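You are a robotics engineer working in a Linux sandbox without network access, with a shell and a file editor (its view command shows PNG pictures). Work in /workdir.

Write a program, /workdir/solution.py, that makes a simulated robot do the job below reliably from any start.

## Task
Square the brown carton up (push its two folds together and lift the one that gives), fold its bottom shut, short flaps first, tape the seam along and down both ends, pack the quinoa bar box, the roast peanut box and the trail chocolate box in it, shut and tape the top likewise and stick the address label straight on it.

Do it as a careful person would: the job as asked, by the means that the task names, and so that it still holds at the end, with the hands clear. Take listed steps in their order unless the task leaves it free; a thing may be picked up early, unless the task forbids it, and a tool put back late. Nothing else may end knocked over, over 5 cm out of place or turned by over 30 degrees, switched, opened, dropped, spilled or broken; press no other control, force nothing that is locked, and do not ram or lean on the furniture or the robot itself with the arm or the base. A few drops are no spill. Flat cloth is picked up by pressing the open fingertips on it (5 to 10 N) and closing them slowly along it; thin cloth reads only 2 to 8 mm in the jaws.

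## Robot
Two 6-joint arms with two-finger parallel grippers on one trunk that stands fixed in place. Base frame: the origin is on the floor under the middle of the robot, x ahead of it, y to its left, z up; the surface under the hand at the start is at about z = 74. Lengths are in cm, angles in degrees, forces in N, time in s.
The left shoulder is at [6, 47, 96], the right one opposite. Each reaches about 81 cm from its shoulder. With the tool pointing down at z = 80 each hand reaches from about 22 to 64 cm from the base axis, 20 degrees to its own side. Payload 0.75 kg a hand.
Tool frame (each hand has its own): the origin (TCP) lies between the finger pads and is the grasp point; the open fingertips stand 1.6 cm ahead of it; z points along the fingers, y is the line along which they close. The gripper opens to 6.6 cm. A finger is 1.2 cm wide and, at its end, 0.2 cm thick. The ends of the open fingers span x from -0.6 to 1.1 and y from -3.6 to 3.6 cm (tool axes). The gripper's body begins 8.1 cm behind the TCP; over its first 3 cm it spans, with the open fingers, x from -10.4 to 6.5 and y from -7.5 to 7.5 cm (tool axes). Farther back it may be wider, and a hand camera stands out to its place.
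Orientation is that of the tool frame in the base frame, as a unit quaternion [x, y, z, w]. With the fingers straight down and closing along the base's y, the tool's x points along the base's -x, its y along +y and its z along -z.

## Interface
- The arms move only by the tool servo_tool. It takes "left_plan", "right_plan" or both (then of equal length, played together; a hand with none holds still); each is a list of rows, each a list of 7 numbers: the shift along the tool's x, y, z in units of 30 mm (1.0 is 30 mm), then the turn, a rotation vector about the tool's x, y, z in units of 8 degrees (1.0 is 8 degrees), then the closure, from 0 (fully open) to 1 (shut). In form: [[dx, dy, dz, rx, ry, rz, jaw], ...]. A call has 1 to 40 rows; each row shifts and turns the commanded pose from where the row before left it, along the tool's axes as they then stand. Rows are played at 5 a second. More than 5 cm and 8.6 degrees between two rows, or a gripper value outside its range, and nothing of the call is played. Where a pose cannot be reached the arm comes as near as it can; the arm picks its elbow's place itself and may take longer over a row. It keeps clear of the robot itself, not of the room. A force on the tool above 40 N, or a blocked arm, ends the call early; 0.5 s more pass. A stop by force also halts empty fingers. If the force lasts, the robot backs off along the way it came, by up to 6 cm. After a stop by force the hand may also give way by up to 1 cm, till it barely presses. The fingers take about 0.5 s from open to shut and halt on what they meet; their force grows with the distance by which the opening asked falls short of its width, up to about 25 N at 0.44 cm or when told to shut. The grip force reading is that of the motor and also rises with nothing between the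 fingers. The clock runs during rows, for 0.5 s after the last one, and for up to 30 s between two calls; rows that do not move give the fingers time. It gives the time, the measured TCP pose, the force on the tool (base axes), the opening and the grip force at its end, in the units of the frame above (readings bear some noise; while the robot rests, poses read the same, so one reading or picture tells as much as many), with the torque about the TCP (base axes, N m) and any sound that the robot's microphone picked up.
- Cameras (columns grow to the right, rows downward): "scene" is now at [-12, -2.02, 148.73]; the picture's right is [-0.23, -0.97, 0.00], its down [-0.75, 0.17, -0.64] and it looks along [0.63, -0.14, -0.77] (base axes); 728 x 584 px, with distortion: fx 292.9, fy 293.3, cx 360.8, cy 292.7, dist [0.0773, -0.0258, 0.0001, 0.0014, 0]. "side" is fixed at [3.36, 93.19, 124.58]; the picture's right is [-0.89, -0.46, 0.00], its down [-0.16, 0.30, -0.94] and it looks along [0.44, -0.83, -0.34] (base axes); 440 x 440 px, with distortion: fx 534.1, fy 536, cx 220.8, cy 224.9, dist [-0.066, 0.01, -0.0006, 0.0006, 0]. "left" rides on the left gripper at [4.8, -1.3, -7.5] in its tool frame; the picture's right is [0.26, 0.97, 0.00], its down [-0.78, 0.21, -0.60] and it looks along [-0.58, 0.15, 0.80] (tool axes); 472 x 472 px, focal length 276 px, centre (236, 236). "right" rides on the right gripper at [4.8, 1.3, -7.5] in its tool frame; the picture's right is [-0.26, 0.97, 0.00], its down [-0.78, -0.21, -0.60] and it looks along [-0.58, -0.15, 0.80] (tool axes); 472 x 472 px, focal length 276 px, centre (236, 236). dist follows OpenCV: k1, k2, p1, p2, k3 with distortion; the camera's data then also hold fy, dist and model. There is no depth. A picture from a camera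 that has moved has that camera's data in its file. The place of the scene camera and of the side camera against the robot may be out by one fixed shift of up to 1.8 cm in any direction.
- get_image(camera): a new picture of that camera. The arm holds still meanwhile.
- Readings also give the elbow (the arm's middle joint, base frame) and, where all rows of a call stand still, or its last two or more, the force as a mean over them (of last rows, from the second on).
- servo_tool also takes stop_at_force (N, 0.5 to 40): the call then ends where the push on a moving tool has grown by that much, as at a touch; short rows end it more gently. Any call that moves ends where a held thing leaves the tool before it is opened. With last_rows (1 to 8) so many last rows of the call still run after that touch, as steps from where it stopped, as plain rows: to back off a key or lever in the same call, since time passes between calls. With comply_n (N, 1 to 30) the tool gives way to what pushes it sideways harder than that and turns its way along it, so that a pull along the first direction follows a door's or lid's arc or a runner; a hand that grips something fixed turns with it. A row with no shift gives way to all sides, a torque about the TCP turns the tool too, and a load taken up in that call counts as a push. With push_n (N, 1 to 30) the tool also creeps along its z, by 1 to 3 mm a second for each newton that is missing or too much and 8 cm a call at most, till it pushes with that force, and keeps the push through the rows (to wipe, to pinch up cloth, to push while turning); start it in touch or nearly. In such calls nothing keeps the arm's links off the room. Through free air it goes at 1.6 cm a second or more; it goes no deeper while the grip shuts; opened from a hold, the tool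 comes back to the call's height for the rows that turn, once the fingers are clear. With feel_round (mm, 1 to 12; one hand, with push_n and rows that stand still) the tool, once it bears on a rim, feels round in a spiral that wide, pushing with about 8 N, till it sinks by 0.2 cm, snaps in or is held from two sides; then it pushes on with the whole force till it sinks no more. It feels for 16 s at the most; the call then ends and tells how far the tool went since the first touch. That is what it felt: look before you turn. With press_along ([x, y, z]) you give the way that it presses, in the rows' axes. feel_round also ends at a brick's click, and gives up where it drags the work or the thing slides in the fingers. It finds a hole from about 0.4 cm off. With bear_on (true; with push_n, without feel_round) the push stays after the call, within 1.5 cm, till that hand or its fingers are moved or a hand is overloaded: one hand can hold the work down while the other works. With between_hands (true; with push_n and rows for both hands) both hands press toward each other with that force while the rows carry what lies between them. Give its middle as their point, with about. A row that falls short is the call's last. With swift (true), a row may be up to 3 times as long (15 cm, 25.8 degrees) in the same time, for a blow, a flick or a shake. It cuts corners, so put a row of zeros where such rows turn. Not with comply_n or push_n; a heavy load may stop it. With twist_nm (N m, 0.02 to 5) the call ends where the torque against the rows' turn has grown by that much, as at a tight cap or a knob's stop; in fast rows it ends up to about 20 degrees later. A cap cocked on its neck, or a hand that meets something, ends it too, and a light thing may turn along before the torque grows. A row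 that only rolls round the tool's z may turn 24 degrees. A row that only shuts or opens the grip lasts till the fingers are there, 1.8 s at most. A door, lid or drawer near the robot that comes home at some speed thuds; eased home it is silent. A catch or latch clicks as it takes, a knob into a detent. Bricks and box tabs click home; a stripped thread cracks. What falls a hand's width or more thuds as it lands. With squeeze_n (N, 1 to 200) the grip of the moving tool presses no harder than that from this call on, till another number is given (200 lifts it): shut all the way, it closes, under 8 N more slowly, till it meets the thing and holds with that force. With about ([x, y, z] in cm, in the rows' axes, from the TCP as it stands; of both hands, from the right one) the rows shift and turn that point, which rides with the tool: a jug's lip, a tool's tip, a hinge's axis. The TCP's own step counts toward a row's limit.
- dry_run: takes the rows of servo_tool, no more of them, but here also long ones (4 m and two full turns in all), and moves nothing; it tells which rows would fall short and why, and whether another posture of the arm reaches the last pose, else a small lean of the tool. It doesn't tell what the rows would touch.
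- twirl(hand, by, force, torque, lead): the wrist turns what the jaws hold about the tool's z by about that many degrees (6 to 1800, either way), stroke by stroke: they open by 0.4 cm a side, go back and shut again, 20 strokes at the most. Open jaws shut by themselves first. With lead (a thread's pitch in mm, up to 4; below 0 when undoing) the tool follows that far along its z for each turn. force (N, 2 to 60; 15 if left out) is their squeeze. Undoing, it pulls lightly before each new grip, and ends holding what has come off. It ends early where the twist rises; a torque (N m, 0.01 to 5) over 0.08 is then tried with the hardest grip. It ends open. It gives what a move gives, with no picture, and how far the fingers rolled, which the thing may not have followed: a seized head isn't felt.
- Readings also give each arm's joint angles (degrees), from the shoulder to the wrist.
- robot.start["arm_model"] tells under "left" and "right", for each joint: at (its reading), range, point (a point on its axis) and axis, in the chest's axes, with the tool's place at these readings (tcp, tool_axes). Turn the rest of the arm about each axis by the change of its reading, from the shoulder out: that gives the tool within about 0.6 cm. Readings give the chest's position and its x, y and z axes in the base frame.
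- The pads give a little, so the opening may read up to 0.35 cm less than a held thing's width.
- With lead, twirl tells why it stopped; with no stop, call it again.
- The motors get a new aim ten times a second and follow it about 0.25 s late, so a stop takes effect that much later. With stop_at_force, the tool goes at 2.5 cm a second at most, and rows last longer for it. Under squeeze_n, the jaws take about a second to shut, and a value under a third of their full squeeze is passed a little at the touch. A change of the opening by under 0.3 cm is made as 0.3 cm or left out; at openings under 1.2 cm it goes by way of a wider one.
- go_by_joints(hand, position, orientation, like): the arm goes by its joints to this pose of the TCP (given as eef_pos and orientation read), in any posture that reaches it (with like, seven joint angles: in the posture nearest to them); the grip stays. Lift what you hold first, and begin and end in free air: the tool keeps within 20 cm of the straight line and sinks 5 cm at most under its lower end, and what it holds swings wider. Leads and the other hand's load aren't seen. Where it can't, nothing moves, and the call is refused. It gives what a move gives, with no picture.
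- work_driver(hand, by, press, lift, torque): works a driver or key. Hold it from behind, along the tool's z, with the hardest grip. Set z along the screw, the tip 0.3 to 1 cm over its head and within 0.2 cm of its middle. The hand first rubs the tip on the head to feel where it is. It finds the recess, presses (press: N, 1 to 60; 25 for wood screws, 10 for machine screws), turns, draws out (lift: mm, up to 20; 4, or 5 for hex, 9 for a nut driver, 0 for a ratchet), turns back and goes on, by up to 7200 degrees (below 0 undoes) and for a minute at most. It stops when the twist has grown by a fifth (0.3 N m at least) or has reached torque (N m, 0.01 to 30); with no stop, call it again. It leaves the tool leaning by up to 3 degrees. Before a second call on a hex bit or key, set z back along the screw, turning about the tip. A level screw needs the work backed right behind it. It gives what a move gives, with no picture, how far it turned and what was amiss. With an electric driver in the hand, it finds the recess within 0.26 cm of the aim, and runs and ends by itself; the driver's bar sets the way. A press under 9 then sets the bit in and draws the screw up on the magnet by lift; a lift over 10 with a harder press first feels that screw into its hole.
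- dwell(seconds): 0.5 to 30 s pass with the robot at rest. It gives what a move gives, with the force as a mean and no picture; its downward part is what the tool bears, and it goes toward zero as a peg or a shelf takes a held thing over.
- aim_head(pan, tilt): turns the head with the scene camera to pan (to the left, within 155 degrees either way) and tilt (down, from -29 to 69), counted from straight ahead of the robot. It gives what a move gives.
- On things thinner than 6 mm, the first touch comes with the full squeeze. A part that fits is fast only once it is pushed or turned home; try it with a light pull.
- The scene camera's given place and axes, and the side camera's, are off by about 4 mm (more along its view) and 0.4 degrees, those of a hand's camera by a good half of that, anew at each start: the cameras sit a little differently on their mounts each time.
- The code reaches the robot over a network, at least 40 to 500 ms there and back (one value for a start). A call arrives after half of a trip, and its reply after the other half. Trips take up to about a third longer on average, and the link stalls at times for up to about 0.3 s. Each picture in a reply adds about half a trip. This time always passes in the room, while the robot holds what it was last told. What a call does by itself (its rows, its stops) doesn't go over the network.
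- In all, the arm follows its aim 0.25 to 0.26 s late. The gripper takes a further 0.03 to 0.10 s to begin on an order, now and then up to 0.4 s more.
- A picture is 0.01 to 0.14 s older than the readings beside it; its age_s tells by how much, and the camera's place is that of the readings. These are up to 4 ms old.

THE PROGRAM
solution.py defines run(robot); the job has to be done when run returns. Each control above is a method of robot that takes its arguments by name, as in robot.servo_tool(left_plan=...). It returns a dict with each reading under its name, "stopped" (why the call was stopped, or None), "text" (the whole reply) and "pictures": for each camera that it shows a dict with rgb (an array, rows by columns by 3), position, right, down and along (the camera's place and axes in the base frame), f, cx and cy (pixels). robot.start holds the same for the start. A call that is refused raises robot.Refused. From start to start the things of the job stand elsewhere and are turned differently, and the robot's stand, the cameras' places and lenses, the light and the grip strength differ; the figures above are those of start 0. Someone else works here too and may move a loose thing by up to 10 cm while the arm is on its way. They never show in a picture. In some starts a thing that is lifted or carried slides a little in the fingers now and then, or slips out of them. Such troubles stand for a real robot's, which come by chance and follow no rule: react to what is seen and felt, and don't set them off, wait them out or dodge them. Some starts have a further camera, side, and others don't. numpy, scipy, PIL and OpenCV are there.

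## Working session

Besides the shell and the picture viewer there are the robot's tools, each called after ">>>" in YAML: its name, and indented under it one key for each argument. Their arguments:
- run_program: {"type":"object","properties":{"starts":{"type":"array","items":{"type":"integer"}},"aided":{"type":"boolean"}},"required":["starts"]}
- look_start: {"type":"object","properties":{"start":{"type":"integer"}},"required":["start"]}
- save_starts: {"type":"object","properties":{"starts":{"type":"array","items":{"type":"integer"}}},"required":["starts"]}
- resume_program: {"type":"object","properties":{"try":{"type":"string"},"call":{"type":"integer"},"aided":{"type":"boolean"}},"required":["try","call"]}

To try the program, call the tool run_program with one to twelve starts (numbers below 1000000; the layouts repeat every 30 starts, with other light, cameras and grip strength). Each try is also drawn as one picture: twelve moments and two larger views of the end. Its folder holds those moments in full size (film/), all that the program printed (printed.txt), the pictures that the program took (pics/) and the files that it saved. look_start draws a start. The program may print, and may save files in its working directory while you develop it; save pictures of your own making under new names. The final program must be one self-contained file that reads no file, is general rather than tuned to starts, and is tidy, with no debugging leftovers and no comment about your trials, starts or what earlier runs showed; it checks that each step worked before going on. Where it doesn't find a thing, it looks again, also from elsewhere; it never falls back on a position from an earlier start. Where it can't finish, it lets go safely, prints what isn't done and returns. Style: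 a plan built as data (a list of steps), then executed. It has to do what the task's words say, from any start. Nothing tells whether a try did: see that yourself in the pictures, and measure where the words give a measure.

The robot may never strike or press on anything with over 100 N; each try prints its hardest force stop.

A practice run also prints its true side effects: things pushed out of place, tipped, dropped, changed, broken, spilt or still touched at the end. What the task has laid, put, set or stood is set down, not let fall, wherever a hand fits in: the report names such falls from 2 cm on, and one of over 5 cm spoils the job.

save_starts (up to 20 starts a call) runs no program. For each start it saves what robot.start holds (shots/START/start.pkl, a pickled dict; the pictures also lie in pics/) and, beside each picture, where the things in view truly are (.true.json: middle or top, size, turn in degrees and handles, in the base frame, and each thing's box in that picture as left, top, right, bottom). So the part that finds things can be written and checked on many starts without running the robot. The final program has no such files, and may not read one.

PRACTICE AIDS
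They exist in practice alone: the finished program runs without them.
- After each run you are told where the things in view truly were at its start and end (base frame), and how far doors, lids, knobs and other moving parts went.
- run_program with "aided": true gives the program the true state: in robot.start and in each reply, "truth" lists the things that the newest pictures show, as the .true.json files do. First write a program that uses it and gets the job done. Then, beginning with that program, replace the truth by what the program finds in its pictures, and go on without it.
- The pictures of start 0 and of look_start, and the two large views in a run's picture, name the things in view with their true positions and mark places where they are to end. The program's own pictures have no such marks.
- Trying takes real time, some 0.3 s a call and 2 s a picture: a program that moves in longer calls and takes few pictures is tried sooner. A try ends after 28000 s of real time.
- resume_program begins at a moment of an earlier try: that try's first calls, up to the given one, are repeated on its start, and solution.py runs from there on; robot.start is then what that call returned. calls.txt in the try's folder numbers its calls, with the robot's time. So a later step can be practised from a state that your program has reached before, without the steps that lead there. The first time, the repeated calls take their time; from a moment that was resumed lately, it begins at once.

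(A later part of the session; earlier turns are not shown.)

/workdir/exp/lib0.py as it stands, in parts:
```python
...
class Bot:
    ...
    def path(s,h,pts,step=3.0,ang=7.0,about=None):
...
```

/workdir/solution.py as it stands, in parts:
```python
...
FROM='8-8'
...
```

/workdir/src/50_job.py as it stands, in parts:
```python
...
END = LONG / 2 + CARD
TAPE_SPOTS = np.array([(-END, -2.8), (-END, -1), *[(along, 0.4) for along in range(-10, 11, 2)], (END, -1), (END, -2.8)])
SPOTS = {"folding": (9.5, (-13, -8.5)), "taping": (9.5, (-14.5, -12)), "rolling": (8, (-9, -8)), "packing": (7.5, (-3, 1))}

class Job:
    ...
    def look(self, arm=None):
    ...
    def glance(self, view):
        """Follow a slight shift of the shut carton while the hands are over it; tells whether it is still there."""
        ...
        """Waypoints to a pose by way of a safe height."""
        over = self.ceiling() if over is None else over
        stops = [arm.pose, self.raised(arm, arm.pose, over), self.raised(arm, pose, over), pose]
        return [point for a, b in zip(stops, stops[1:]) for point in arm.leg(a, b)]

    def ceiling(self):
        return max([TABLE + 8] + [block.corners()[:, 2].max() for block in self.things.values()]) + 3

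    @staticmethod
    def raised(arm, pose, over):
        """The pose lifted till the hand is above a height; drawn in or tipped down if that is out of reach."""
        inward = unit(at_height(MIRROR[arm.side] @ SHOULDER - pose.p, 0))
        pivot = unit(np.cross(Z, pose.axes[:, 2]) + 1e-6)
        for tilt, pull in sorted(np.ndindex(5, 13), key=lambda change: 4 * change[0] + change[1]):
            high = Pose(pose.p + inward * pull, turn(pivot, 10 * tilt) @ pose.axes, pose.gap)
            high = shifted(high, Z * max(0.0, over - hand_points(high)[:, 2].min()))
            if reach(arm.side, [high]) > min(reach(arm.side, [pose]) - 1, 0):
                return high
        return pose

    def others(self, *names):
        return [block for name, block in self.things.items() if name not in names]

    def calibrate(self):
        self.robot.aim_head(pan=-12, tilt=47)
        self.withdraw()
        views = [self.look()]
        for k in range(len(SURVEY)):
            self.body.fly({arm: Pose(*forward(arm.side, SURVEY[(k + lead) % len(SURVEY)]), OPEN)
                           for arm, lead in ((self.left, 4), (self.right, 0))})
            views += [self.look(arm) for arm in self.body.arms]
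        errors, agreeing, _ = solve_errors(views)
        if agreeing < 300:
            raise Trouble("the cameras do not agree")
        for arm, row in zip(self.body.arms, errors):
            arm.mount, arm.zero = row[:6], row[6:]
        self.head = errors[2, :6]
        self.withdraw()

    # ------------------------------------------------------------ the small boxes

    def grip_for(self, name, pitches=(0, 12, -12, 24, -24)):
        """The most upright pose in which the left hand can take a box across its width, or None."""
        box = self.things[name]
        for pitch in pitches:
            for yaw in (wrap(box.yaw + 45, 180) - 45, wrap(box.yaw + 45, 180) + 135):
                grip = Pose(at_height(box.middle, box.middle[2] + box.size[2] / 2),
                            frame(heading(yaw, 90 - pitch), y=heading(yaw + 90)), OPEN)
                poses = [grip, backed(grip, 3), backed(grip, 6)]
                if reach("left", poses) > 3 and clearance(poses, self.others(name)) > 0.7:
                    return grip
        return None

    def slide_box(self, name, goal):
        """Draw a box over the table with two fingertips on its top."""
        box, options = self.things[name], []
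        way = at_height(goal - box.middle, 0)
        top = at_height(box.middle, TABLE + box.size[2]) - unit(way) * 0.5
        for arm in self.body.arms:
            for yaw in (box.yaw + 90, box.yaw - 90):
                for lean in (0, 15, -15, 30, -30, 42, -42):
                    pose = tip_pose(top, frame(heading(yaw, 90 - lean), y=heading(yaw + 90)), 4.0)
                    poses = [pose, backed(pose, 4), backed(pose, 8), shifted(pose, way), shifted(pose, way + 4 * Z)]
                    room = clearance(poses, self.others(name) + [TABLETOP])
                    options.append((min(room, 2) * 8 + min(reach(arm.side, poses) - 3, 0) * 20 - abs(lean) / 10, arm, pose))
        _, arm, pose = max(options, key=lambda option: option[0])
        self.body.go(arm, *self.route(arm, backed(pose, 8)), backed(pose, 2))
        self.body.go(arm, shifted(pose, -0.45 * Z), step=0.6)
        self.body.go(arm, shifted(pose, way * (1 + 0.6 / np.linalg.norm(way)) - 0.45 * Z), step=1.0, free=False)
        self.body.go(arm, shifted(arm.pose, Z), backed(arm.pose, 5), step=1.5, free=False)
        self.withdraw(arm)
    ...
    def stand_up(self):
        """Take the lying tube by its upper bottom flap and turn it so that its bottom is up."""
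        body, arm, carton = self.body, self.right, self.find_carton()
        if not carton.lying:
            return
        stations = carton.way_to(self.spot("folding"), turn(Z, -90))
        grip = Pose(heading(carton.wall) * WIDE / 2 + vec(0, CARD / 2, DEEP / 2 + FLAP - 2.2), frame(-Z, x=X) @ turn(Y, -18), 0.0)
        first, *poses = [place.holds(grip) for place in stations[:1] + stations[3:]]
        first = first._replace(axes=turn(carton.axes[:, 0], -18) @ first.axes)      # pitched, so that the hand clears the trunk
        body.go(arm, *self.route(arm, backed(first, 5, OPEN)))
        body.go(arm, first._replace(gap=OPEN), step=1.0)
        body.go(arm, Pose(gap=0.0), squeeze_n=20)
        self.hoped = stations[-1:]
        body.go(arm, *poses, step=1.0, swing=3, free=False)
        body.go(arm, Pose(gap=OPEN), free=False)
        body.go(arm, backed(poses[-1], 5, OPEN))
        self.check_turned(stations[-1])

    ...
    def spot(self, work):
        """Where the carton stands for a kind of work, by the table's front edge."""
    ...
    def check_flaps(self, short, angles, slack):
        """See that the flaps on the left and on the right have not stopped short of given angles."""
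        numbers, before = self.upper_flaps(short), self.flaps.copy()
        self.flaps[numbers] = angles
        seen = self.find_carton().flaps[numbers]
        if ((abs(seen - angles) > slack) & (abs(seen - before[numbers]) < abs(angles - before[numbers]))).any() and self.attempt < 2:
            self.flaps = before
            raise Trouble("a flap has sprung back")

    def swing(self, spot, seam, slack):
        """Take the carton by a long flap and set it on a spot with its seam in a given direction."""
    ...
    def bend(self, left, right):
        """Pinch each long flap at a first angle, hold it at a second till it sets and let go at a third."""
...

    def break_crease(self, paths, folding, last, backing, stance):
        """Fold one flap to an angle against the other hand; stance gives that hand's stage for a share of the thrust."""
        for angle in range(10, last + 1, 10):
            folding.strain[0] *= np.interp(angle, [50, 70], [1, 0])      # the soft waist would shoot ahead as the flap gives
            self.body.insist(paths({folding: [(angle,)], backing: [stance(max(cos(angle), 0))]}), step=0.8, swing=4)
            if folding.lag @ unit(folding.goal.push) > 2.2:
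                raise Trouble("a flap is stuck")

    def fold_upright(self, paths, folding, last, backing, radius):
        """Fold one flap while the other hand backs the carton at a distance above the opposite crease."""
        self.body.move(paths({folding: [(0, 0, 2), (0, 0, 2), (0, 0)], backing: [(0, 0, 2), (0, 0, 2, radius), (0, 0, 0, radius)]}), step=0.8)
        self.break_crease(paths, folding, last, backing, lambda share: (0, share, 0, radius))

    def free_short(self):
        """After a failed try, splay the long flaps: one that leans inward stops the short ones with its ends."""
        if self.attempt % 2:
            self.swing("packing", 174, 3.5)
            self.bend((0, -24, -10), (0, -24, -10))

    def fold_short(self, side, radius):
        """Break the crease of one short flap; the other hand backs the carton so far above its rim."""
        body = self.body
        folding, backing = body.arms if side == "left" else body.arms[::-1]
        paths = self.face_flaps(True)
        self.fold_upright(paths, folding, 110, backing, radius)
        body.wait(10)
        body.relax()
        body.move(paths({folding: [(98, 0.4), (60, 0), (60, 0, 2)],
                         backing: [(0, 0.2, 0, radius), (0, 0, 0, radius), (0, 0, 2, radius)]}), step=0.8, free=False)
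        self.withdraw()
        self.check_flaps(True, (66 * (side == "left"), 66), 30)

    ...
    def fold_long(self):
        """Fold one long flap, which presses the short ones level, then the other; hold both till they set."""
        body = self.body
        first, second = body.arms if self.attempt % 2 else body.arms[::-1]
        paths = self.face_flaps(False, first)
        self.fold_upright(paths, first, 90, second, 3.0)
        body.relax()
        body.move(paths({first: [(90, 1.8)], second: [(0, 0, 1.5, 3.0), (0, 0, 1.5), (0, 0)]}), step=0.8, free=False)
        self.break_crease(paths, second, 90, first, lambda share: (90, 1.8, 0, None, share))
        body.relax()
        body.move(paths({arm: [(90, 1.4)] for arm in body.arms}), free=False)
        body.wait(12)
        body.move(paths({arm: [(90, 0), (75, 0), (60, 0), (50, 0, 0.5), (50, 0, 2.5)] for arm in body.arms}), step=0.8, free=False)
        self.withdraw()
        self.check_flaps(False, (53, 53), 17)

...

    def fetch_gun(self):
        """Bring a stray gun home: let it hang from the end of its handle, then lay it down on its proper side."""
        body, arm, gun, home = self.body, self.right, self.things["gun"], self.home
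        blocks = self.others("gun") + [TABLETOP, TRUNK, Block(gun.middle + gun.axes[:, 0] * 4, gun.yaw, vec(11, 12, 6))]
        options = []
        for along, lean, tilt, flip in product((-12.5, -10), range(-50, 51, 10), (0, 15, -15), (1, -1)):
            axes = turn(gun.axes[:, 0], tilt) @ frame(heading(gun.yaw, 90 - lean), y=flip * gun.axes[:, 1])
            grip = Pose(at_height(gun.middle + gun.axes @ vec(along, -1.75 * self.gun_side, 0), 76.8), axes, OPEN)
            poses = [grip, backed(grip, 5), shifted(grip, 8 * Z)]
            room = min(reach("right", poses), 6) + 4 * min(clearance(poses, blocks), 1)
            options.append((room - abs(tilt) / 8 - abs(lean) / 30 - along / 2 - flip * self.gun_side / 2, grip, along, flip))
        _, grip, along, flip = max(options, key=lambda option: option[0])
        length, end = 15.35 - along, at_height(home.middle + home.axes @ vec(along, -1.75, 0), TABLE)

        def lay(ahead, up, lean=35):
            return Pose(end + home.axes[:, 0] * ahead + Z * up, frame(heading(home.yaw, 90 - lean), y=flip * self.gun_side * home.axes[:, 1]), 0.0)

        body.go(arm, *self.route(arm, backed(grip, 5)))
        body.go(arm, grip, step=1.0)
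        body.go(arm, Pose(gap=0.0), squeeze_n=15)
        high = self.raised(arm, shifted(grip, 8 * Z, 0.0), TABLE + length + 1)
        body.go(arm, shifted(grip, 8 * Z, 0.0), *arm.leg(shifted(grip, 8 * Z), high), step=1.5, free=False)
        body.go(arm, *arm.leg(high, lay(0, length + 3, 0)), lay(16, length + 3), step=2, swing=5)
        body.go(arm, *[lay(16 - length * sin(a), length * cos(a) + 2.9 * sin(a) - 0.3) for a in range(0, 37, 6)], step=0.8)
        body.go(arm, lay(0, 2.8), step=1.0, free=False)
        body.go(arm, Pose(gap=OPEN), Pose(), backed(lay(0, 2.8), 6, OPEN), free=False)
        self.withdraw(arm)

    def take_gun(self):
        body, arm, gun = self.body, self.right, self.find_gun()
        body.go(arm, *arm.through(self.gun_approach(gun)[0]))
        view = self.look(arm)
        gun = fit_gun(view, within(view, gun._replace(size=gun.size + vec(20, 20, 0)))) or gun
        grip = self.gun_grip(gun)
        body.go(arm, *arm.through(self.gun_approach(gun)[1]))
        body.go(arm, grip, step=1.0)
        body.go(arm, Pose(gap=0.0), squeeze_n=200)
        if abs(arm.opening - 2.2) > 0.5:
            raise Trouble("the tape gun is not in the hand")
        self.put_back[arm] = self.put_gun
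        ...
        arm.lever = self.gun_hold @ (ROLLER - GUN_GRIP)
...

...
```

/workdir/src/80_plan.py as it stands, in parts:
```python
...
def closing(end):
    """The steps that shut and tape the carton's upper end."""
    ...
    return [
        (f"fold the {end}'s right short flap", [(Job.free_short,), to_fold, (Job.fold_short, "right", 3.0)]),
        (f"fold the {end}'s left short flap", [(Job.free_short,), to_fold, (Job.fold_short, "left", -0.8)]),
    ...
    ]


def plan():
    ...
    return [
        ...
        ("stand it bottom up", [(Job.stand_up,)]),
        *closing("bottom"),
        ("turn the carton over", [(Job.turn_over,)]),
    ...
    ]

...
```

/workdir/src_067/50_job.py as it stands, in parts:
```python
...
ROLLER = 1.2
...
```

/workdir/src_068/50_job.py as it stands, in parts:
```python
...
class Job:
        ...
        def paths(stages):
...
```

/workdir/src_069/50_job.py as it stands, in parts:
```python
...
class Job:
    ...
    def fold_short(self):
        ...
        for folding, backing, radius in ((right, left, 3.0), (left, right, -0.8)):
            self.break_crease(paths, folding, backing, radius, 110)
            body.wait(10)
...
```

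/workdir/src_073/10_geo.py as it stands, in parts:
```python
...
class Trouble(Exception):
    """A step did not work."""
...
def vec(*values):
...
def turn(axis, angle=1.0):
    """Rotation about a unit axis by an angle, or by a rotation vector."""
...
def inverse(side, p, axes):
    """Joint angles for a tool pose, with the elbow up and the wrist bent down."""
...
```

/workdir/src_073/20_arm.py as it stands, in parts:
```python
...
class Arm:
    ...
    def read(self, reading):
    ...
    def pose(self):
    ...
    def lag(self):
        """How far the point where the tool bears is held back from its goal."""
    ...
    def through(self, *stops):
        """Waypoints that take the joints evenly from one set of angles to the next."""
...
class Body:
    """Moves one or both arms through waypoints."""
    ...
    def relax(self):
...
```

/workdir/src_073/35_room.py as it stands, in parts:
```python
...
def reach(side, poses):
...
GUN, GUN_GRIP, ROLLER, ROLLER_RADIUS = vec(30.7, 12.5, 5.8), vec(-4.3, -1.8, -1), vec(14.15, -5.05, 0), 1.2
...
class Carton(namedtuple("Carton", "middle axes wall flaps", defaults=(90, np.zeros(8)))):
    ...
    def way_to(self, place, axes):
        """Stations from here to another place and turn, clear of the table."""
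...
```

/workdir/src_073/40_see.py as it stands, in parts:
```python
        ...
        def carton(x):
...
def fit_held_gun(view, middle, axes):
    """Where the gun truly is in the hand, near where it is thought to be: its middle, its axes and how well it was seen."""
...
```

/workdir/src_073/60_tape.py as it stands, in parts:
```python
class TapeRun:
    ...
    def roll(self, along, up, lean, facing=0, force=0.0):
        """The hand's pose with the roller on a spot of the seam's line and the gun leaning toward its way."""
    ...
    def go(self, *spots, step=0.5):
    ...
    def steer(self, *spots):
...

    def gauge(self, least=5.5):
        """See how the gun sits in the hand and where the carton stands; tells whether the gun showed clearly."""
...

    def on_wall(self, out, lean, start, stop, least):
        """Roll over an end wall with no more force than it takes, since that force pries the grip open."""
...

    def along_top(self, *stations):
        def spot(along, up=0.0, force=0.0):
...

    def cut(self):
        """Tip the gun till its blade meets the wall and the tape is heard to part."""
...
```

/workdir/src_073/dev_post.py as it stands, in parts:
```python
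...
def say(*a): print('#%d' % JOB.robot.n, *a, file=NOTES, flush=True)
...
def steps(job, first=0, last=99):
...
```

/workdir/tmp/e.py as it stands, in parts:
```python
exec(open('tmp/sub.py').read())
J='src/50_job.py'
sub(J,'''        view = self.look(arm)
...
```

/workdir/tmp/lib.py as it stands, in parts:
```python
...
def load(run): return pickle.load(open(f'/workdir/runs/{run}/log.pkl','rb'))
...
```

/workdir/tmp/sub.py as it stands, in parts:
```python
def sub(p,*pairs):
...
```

View /workdir/tmp/a.png

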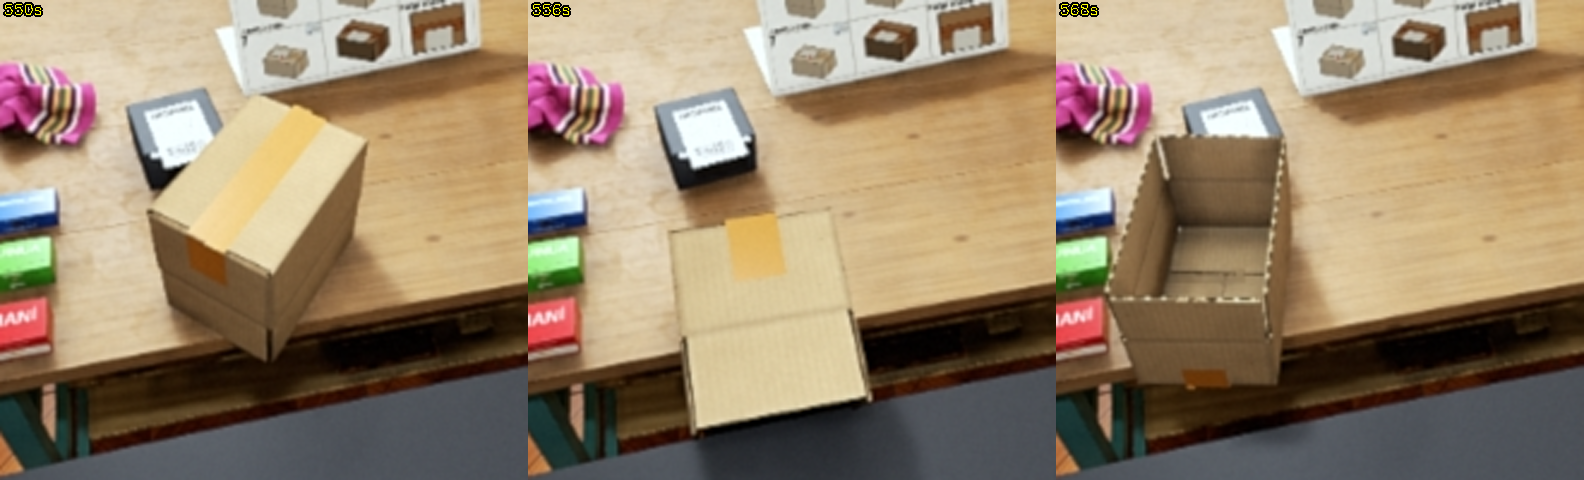

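```bash
cd /workdir && grep -n "squeeze\b\|self.carry" src_073/50_job.py; python3 tmp/lag2.py 073_start3 358 371; python3 tmp/lag2.py 072_start0 317 329; python3 - <<'E'
import pickle,numpy as np
np.set_printoptions(precision=2,suppress=True)
for run,ns in (('073_start3',(359,360,361)),('076_start1',(552,553)),('072_start0',(318,319,320))):
    L=pickle.load(open(f'runs/{run}/log.pkl','rb'))['log']
    for e in L:
        if e['n'] in ns:
            print(run,e['n'],*[(h[0],e['goal'][h][1][:,2],e['goal'][h][1][:,0],e['goal'][h][3]) for h in ('left','right')])
E
```

```text
407:    def carry(self, stations, axis, spot, squeeze=6):
422:        play(at(stations[0]), at(stations[0], squeeze), step=0.7)
423:        play(*[at(place, squeeze) for place in stations[1:len(stations) // 2]], step=1.2, swing=4, free=False)
424:        play(*[at(place, squeeze) for place in stations[len(stations) // 2:]], step=1.2, swing=4, free=False)
433:            self.carry(self.carton.way_to(self.spot("standing"), turn(Z, -90)), X, 3.3 * Z)
441:            self.carry(carton.way_to(self.spot("rolling"), turn(heading(82), 90) @ upright), Y, near * 6 * X - 1.5 * Z)
443:            self.carry(self.carton.way_to(self.spot("packing"), turn(heading(82), 180) @ upright), Y, -3.8 * Z)
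358 L 45.2,-0.1,84.9 lag -0.0,0.0,0.1 F -3,3,2 w0.1 | R 29.7,-16.6,84.9 lag 0.4,0.0,0.1 F -2,-0,2 w0.0 |  
359 L 43.1,-2.2,84.7 lag 0.0,-0.1,0.3 F 6,4,-2 w2.7 | R 32.3,-14.5,84.8 lag -0.2,0.2,0.2 F -6,-7,0 w0.1 |  
360 L 40.8,-0.5,93.9 lag 0.0,-0.1,0.3 F 2,5,-3 w2.4 | R 32.9,-14.7,96.2 lag -0.2,0.2,-0.1 F -3,-5,-3 w0.7 |  
361 L 40.4,0.2,91.9 lag 0.2,0.1,-0.2 F 2,4,1 w1.3 | R 38.5,-15.9,91.9 lag -0.1,0.1,-0.2 F -3,-6,3 w1.4 |  
362 L 40.9,3.2,91.4 lag 0.1,0.1,0.3 F 6,-4,-1 w-0.3 | R 38.1,-18.9,91.8 lag -0.1,0.1,-0.1 F 2,1,-4 w0.1 |  
363 L 29.8,44.1,102.6 lag 0.2,-0.1,-0.2 F 3,-0,1 w0.4 | R 29.9,-62.0,102.8 lag 0.1,-0.0,-0.4 F 2,-1,2 w-0.1 |  
365 L 36.0,3.1,87.0 lag -0.2,0.0,0.4 F -1,2,2 w0.3 | R 34.9,-18.8,85.3 lag -0.1,-0.1,0.1 F -3,-1,2 w-0.0 |  
366 L 36.1,3.0,85.2 lag -0.3,0.0,0.2 F -2,2,3 w0.3 | R 34.9,-18.8,85.3 lag -0.1,-0.1,0.1 F -1,-0,2 w-0.0 |  
367 L 35.8,0.2,85.4 lag -0.1,-0.1,-0.1 F -2,8,1 w1.5 | R 35.2,-16.1,85.2 lag -0.2,0.1,0.2 F -1,-6,-4 w1.5 |  
368 L 36.9,3.5,89.9 lag 0.2,0.1,0.2 F -0,7,-3 w1.2 | R 36.3,-12.7,89.7 lag -0.4,0.2,0.1 F -3,-8,1 w1.7 |  
369 L 41.6,8.8,83.7 lag 0.0,0.2,-0.6 F -6,10,9 w1.5 | R 39.9,-7.2,83.4 lag -0.5,0.3,-0.3 F -6,-12,5 w1.9 |  
370 L 41.9,12.0,83.0 lag 0.2,0.0,0.1 F 4,-1,-3 w-0.2 | R 39.0,-9.9,83.1 lag -0.1,-0.0,0.1 F 3,2,-4 w-0.1 |  
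371 L 29.8,44.0,102.7 lag 0.2,-0.0,-0.3 F 3,0,2 w-0.1 | R 32.1,-50.7,103.3 lag -0.0,0.1,-0.3 F -0,1,-2 w0.2 |  
317 L 29.8,44.1,102.7 lag 0.2,-0.1,-0.3 F 2,-1,2 w-0.1 | R 50.0,-72.0,77.6 lag -0.4,-0.1,-0.5 F 0,-0,-0 w-0.4 |  
318 L 29.8,44.1,102.7 lag 0.2,-0.1,-0.3 F 2,-0,2 w-0.1 | R 50.3,-72.0,75.3 lag -0.7,-0.1,-0.6 F -3,1,0 w-0.5 |  
319 L 29.8,44.1,102.7 lag 0.2,-0.1,-0.3 F 2,-1,1 w-0.1 | R 46.2,-70.9,80.8 lag -0.8,-0.3,-0.7 F 3,-2,-2 w-0.7 |  
320 L 29.8,44.1,102.7 lag 0.2,-0.1,-0.3 F 2,-0,0 w-0.1 | R 49.8,-77.2,106.0 lag 0.0,0.0,-0.1 F 0,-1,-2 w-0.2 |  
321 L 29.8,44.1,102.7 lag 0.2,-0.1,-0.3 F 3,-1,1 w-0.1 | R 29.8,-61.9,102.6 lag 0.2,-0.1,-0.2 F 3,-1,1 w0.3 |  
322 L 29.8,44.1,102.7 lag 0.2,-0.1,-0.3 F 3,-1,0 w-0.1 | R 29.8,-61.8,102.6 lag 0.2,-0.2,-0.2 F 1,-1,0 w0.1 |  
325 L 29.8,44.1,102.7 lag 0.2,-0.1,-0.3 F 2,-1,2 w-0.1 | R 51.1,-27.3,92.8 lag -0.4,0.3,0.1 F -0,0,1 w0.6 |  
327 L 29.8,44.1,102.7 lag 0.2,-0.1,-0.3 F 3,-1,0 w-0.1 | R 29.9,-61.7,102.4 lag 0.1,-0.3,-0.0 F -2,1,-2 w-0.4 |  
329 L 29.4,44.2,102.9 lag 0.4,-0.1,-0.2 F 2,0,-1 w-0.1 | R 29.8,-61.5,102.4 lag 0.1,-0.2,-0.0 F 2,-1,-0 w-0.1 |  
073_start3 359 ('l', array([-0.17, -0.94, -0.29]), array([-0.91,  0.04,  0.4 ]), array([-4.05, -4.42,  0.  ])) ('r', array([ 0.36,  0.91, -0.2 ]), array([-0.86,  0.23, -0.46]), array([ 4.05,  4.42, -0.  ]))
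073_start3 360 ('l', array([-0.21, -0.88, -0.43]), array([-0.56, -0.25,  0.79]), array([-2.98, -5.16,  0.7 ])) ('r', array([ 0.1 ,  0.99, -0.08]), array([-0.99,  0.11,  0.1 ]), array([ 2.98,  5.16, -0.7 ]))
073_start3 361 ('l', array([-0.4 , -0.76, -0.51]), array([ 0.32, -0.64,  0.7 ]), array([-0.84, -5.94,  0.  ])) ('r', array([-0.07,  0.93,  0.35]), array([-0.51, -0.34,  0.79]), array([ 0.84,  5.94, -0.  ]))
076_start1 552 ('l', array([-0.35, -0.91, -0.2 ]), array([-0.86,  0.23,  0.46]), array([-6.05, -6.66, -0.  ])) ('r', array([ 0.35,  0.91, -0.2 ]), array([-0.86,  0.23, -0.46]), array([6.05, 6.66, 0.  ]))
076_start1 553 ('l', array([-0.33, -0.88, -0.35]), array([ 0.4 , -0.47,  0.79]), array([-1.25, -8.91,  0.  ])) ('r', array([-0.07,  0.93,  0.35]), array([-0.51, -0.34,  0.79]), array([ 1.25,  8.91, -0.  ]))
072_start0 318 ('l', array([ 0., -0., -1.]), array([-1., -0.,  0.]), array([0., 0., 0.])) ('r', array([ 0.6 , -0.13, -0.79]), array([ 0.77, -0.17,  0.62]), array([0., 0., 0.]))
072_start0 319 ('l', array([ 0., -0., -1.]), array([-1., -0.,  0.]), array([0., 0., 0.])) ('r', array([ 0.6 , -0.13, -0.79]), array([ 0.77, -0.17,  0.62]), array([0., 0., 0.]))
072_start0 320 ('l', array([ 0., -0., -1.]), array([-1., -0.,  0.]), array([0., 0., 0.])) ('r', array([ 0.85, -0.37, -0.38]), array([0.44, 0.08, 0.89]), array([0., 0., 0.]))
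```

```bash
cd /workdir && cat > exp/roll.py <<'E'
PICS = 0
def dev(job):
    def show(*a):
        job.look(None, 'm'); F = job.robot.fresh; c = F.get('brown carton'); i = F.get('inside')
        say(c and (c['centre'], c['yaw'], c['tilt']), {k: v.get('centre') for k, v in F.items() if 'wall' in k}, ' '.join('%s%s=%.0f' % (k[0], k.split()[1][0], v['now']) for k, v in F.items() if 'now' in v and 'bottom' not in k), job.left.tip, job.right.tip, job.left.force.round(), job.right.force.round())
    old = Body.move
    def move(s, paths, **k):
        n = max(map(len, paths.values()))
        if k.get('swing') == 4 and n > 6:
            for j in range(0, n, 2): old(s, {a: p[j:j + 2] for a, p in paths.items()}, **k); show()
        else:
            old(s, paths, **k)
            if k.get('step', 3) < 1: show()
    Body.move = move
    a, b = FROM.split('-'); steps(job, int(a), int(b))
E
python3 tmp/mk.py roll 076_start1 13 13-13
```

```text
resume 076_start1 call 549
```

>>> resume_program:
  try: "076_start1"
  call: 549
  aided: true

```text
start 1: the program ran to its end; ended at 1439 s after 65 calls; force stops 0; side effects: none; picture: runs/078_start1/film.png
truly, at the start (base frame, cm): brown carton middle [50.9, -31.5, 74.2], turned -96.0 degrees; quinoa bar box middle [40.4, -8.8, 75.9], turned -3.0 degrees; brown carton inside top [46.5, -31.1, 81.8], turned -96.0 degrees; roast peanut box middle [41.1, 1.8, 76.0], turned 18.0 degrees; trail chocolate box middle [50.7, -6.0, 75.5], turned -93.0 degrees; address label middle [60.7, -4.8, 81.5], turned -82.0 degrees; brown carton back bottom flap middle [40.5, -45.5, 75.1], turned to 0.0 degrees (shut 90.0, open 0.0); brown carton back wall middle [49.3, -46.4, 75.1], turned to 178.0 degrees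 (shut 90.0, open 0.0); brown carton front bottom flap middle [42.1, -30.6, 74.2], turned to 0.0 degrees (shut 90.0, open 0.0); brown carton left bottom flap middle [42.8, -27.1, 74.8], turned to 0.0 degrees (shut 90.0, open 0.0); brown carton right bottom flap middle [40.5, -49.0, 74.4], turned to -0.0 degrees (shut 90.0, open 0.0); brown carton left wall middle [51.3, -28.1, 74.8], turned to 2.0 degrees (shut 90.0, open 0.0); brown carton back top flap middle [58.1, -47.4, 75.1], turned to 0.0 degrees (shut 90.0, open 0.0); brown carton front top flap middle [59.7, -32.5, 74.2], turned to 0.0 degrees (shut 90.0, open 0.0); brown carton left top flap middle [59.7, -29.0, 74.8], turned to 0.0 degrees (shut 90.0, open 0.0); red tape gun middle [58.7, -69.9, 76.9], turned 14.0 degrees
truly, at the end (base frame, cm): brown carton middle [38.7, -7.4, 79.3], turned 173.0 degrees; quinoa bar box middle [46.9, 18.1, 75.9], turned -90.0 degrees; brown carton inside top [39.6, 0.2, 74.8], turned 173.0 degrees; roast peanut box middle [37.3, 17.8, 76.0], turned -90.0 degrees; trail chocolate box middle [56.2, 18.2, 75.5], turned -90.0 degrees; address label middle [60.7, -4.8, 81.5], turned -82.0 degrees; brown carton back top flap middle [40.0, 7.9, 88.1], turned to 1.0 degrees (shut 90.0, open 0.0); red tape gun middle [59.5, -69.9, 76.9], turned 17.0 degrees; brown carton back wall middle [40.0, 7.9, 79.2], turned to 91.7 degrees (shut 90.0, open 0.0)
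truly, parts that move: brown carton back bottom flap turns from 90 (shut) to 0 (open) degrees: 0 at the start, -9.9 to 90.4 on the way, 90.1 at the end; brown carton back wall turns from 90 (shut) to 0 (open) degrees: 178 at the start, 91 to 178 on the way, 91.7 at the end; brown carton front bottom flap turns from 90 (shut) to 0 (open) degrees: 0 at the start, -10 to 90.3 on the way, 90 at the end; brown carton left bottom flap turns from 90 (shut) to 0 (open) degrees: 0 at the start, 0 to 145.2 on the way, 89.8 at the end; brown carton right bottom flap turns from 90 (shut) to 0 (open) degrees: -0 at the start, -0 to 145.8 on the way, 89.8 at the end; brown carton left wall turns from 90 (shut) to 0 (open) degrees: 2 at the start, 2 to 89 on the way, 88.3 at the end; brown carton back top flap turns from 90 (shut) to 0 (open) degrees: 0 at the start, -0.6 to 3.7 on the way, 1 at the end; brown carton front top flap turns from 90 (shut) to 0 (open) degrees: 0 at the start, 0 to 9.9 on the way, 0.7 at the end
#589 13 turn_over TROUBLE the carton has not turned
end at call 614 13 turn_over
```

```bash
cd /workdir; R=$(ls -d runs/* | tail -1); echo $R; grep -v hold $R/notes.txt | cut -c1-300
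```

```text
runs/078_start1
#549 -- 13 turn the carton over
#550 carton [ 41.1 -12.1  86.5] yaw -42 wall 88 q 0.48 [90. 90. 90. 90.] T [36.2, -17.9, 86.6] -43.0 90
#553 ([36.2, -18.2, 86.6], -42.0, 90) {'back wall': [46.7, -7.0, 86.6], 'left wall': [33.1, -5.1, 86.6]} bw=92 ft=0 lw=88 lt=1 rt=0 [41.8 -2.1 84.5] [ 31.4 -14.1  84.9] [ 8.  4. -2.] [-7. -8. -4.]
#555 ([36.4, -18.1, 90.6], -40.0, 95) {'back wall': [46.3, -6.4, 89.1], 'left wall': [33.1, -5.3, 93.0]} bw=92 ft=0 lw=88 lt=1 rt=0 [40.9 -1.6 88.8] [ 31.2 -14.1  90.6] [ 9.  2. -3.] [-5. -6. -3.]
#557 ([36.4, -17.7, 93.1], -40.0, 99) {'back wall': [44.2, -4.8, 90.4], 'left wall': [34.5, -6.4, 99.9]} bw=92 ft=0 bt=1 lw=88 lt=1 rt=0 [39.3 -0.7 93.6] [ 31.7 -14.5  96.2] [ 8.  3. -3.] [-2. -5. -3.]
#559 ([34.7, -16.5, 92.0], -124.0, 99) {'back wall': [39.8, -2.2, 89.3], 'left wall': [38.2, -7.9, 101.7], 'right wall': [36.3, -10.7, 79.6]} bw=92 ft=0 bt=1 lw=88 lt=1 rw=88 rt=0 [38.7 -0.3 95.5] [ 33.2 -14.9  97.8] [ 7.  4. -4.] [-4. -6.  2.]
#561 ([35.6, -15.8, 89.4], 174.0, 93) {'back wall': [39.1, -0.9, 88.3], 'left wall': [41.2, -8.8, 99.4], 'right wall': [33.5, -7.9, 78.4]} bw=92 ft=0 bt=1 lw=88 lt=1 rw=88 [39.2 -0.1 94.8] [ 35.6 -15.5  95.5] [-2. 10.  0.] [-4. -8.  1.]
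#563 ([37.3, -15.7, 86.2], 165.0, 88) {'back wall': [39.8, -0.5, 86.2], 'left wall': [41.8, -9.0, 96.9], 'right wall': [35.4, -7.2, 75.5]} bw=92 bt=1 ft=0 lw=88 lt=1 rw=88 [39.4 -0.1 91.6] [ 37.1 -15.8  91.9] [2. 6. 2.] [-3. -7.  6.]
#565 ([30.1, -14.1, 85.2], 5.0, 86) {'back wall': [31.8, 1.2, 85.8], 'left wall': [27.2, -6.8, 96.0]} bw=92 lw=88 ft=1 bt=1 lt=1 rt=0 [39.9  3.1 91.2] [ 36.7 -18.7  91.5] [ 4. -2. -2.] [ 1.  1. -3.]
#567 carton [46.  -6.5 85.4] yaw 96 wall 90 q 0.18 [] T [30.1, -14.1, 85.2] 5.0 86
#567 carton [25.9 -6.5 86.5] yaw -9 wall 91 q 0.27 [90. 90. 90. 90.] T [30.1, -14.1, 85.2] 5.0 86
#568 carton [46.  -6.4 85.4] yaw 97 wall 90 q 0.18 [] T [30.1, -14.1, 85.2] 5.0 86
#568 carton [25.9 -6.4 86.5] yaw -9 wall 90 q 0.25 [90. 90. 90. 90.] T [30.1, -14.1, 85.2] 5.0 86
#570 carton [35.7 -6.  85.6] yaw 82 wall 88 q 0.31 [] T [30.1, -14.1, 85.2] 5.0 86 lw=88 lb=90 bb=90 fb=90
#574 ([30.2, -13.4, 85.2], 6.0, 87) {'back wall': [31.0, 1.9, 85.6], 'left wall': [26.8, -6.1, 95.9]} bw=92 ft=1 bt=1 lw=88 lt=1 rt=0 [32.9  2.4 85.6] [ 31.  -13.5  85.5] [-0. 10. -0.] [ -2. -10.  -2.]
#576 ([30.7, -12.6, 88.7], 2.0, 89) {'back wall': [31.7, 2.7, 88.6], 'left wall': [28.9, -5.0, 99.6]} bw=92 ft=1 bt=1 lw=88 lt=1 rt=0 [33.5  3.2 88.3] [ 31.5 -12.6  88.8] [ 0.  7. -5.] [-1. -8. -4.]
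#578 ([32.7, -11.2, 90.0], -18.0, 95) {'back wall': [34.5, 4.0, 88.2], 'left wall': [29.1, -2.1, 99.2], 'right wall': [38.1, -5.0, 78.9]} bw=92 ft=1 bt=1 lw=88 rw=88 lt=1 rt=1 [34.9  4.8 89.8] [ 32.8 -11.   90.2] [ 0.  8. -3.] [-3. -9.  2.]
#580 ([34.6, -9.6, 89.6], -73.0, 95) {'back wall': [36.3, 5.5, 87.8], 'left wall': [35.1, -1.0, 99.8], 'right wall': [35.8, -3.1, 77.6]} bw=92 ft=1 bt=1 lw=88 rw=88 lt=1 rt=1 [36.8  6.2 89.2] [34.8 -9.6 89.5] [-2.  9.  0.] [-3. -8.  1.]
#582 ([37.1, -8.1, 86.7], -39.0, 92) {'back wall': [38.9, 7.1, 85.7], 'left wall': [37.4, 0.0, 97.4], 'right wall': [38.6, -1.0, 75.0]} bw=92 ft=1 bt=1 lw=88 rw=88 lt=1 rt=1 [39.2  7.7 86.6] [37.  -8.1 86.9] [-1.  9.  2.] [-4. -8.  1.]
#584 ([38.5, -7.3, 85.3], 84.0, 88) {'back wall': [40.2, 8.0, 85.4], 'right wall': [39.4, 0.7, 74.2], 'left wall': [39.3, 0.1, 96.5]} bw=92 ft=1 bt=1 rw=88 lw=88 rt=1 lt=1 [40.5  8.6 83.1] [38.7 -7.2 84.4] [-2.  7.  2.] [-4. -9.  9.]
#586 ([38.5, -7.4, 85.3], 83.0, 88) {'back wall': [40.2, 7.9, 85.4], 'right wall': [39.4, 0.6, 74.2], 'left wall': [39.3, -0.1, 96.5]} bw=92 ft=1 bt=1 rw=88 lw=88 rt=1 lt=1 [40.9 11.8 82.8] [ 37.9 -10.4  83.3] [ 3. -2. -2.] [ 2.  1. -4.]
#589 carton [38.9  0.5 85.3] yaw 84 wall 90 q 0.47 [] T [38.5, -7.4, 85.3] 83.0 88
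#589 TROUBLE the carton has not turned [('carry_out', 'action(job, *arguments)'), ('turn_over', 'self.carry(self.carton.way_to(self.spot("packing"), turn(hea'), ('carry', 'self.check_turned(stations[-1])')] L lag[ 0.  -0.1 -0.2] F[ 3. -1.  2.] R lag[-0.1  0.2  0.3] F[-3.  1. -1.]
#596 carton [38.9  0.5 85.3] yaw 84 wall 90 q 0.48 [] T [38.5, -7.4, 85.3] 83.0 88
#599 ([38.6, -7.4, 85.4], 84.0, 89) {'back wall': [40.3, 7.9, 85.4], 'left wall': [39.4, 0.0, 96.6], 'right wall': [39.5, 0.5, 74.2]} bt=1 bw=92 ft=1 lw=88 lt=1 rt=1 rw=88 [36.3  9.1 85.3] [34.4 -6.9 85.4] [ 1. 11. -1.] [ -2. -12.  -1.]
#601 ([38.4, -7.5, 87.5], -169.0, 94) {'back wall': [40.3, 7.7, 86.0], 'left wall': [41.7, 0.6, 97.7], 'right wall': [37.0, -0.3, 75.8]} bt=1 ft=1 bw=92 lt=1 lw=88 rw=88 rt=1 [36.5  9.2 88.3] [34.2 -6.8 88.2] [ 1.  8. -4.] [-2. -9. -4.]
#603 ([38.5, -7.5, 87.7], 179.0, 94) {'back wall': [40.1, 7.7, 86.3], 'left wall': [45.6, 0.0, 96.2], 'right wall': [33.0, 0.2, 77.8]} bt=1 ft=1 bw=92 lt=1 lw=88 rw=88 [37.3  9.1 89.9] [35.  -6.8 89.9] [-1. 10. -0.] [-2. -9. -2.]
#605 ([38.5, -7.5, 86.0], 176.0, 94) {'back wall': [40.0, 7.7, 84.8], 'left wall': [48.6, -0.6, 91.6], 'right wall': [29.9, 0.8, 79.3]} bt=1 ft=1 bw=92 lt=1 lw=88 rw=88 [38.3  9.  89.3] [36.1 -6.9 89.4] [-2. 10. -0.] [ -4. -10.   3.]
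#607 ([38.4, -7.4, 82.8], 173.0, 93) {'back wall': [40.0, 7.9, 81.8], 'left wall': [50.1, -1.1, 84.5], 'right wall': [28.3, 1.6, 80.1]} bt=1 ft=1 bw=92 lt=1 lw=88 rw=88 [39.9  8.9 86.5] [37.4 -7.  86.6] [-2.  9.  1.] [-3. -9.  1.]
#609 ([38.7, -7.5, 79.5], 173.0, 91) {'back wall': [40.1, 7.9, 79.2], 'left wall': [50.5, -1.1, 79.3], 'right wall': [28.3, 1.5, 79.3]} bt=1 ft=1 bw=92 lt=1 lw=88 rw=88 rt=1 [40.9  8.5 83.8] [38.5 -7.3 83.3] [-2. 10.  7.] [ -5. -13.   4.]
#611 ([38.7, -7.4, 79.3], 173.0, 90) {'back wall': [40.0, 7.9, 79.2], 'left wall': [50.5, -1.0, 79.2], 'right wall': [28.3, 1.6, 79.2]} ft=1 bw=92 bt=1 lt=1 lw=88 rw=88 rt=1 [41.1 11.9 82.8] [ 37.7 -10.1  83. ] [ 5. -1. -3.] [ 3.  0. -4.]
#614 carton [38.9  0.6 79.4] yaw 174 wall 90 q 0.41 [ 6.  2. -3.  6.] T [38.7, -7.4, 79.3] 173.0 90
```

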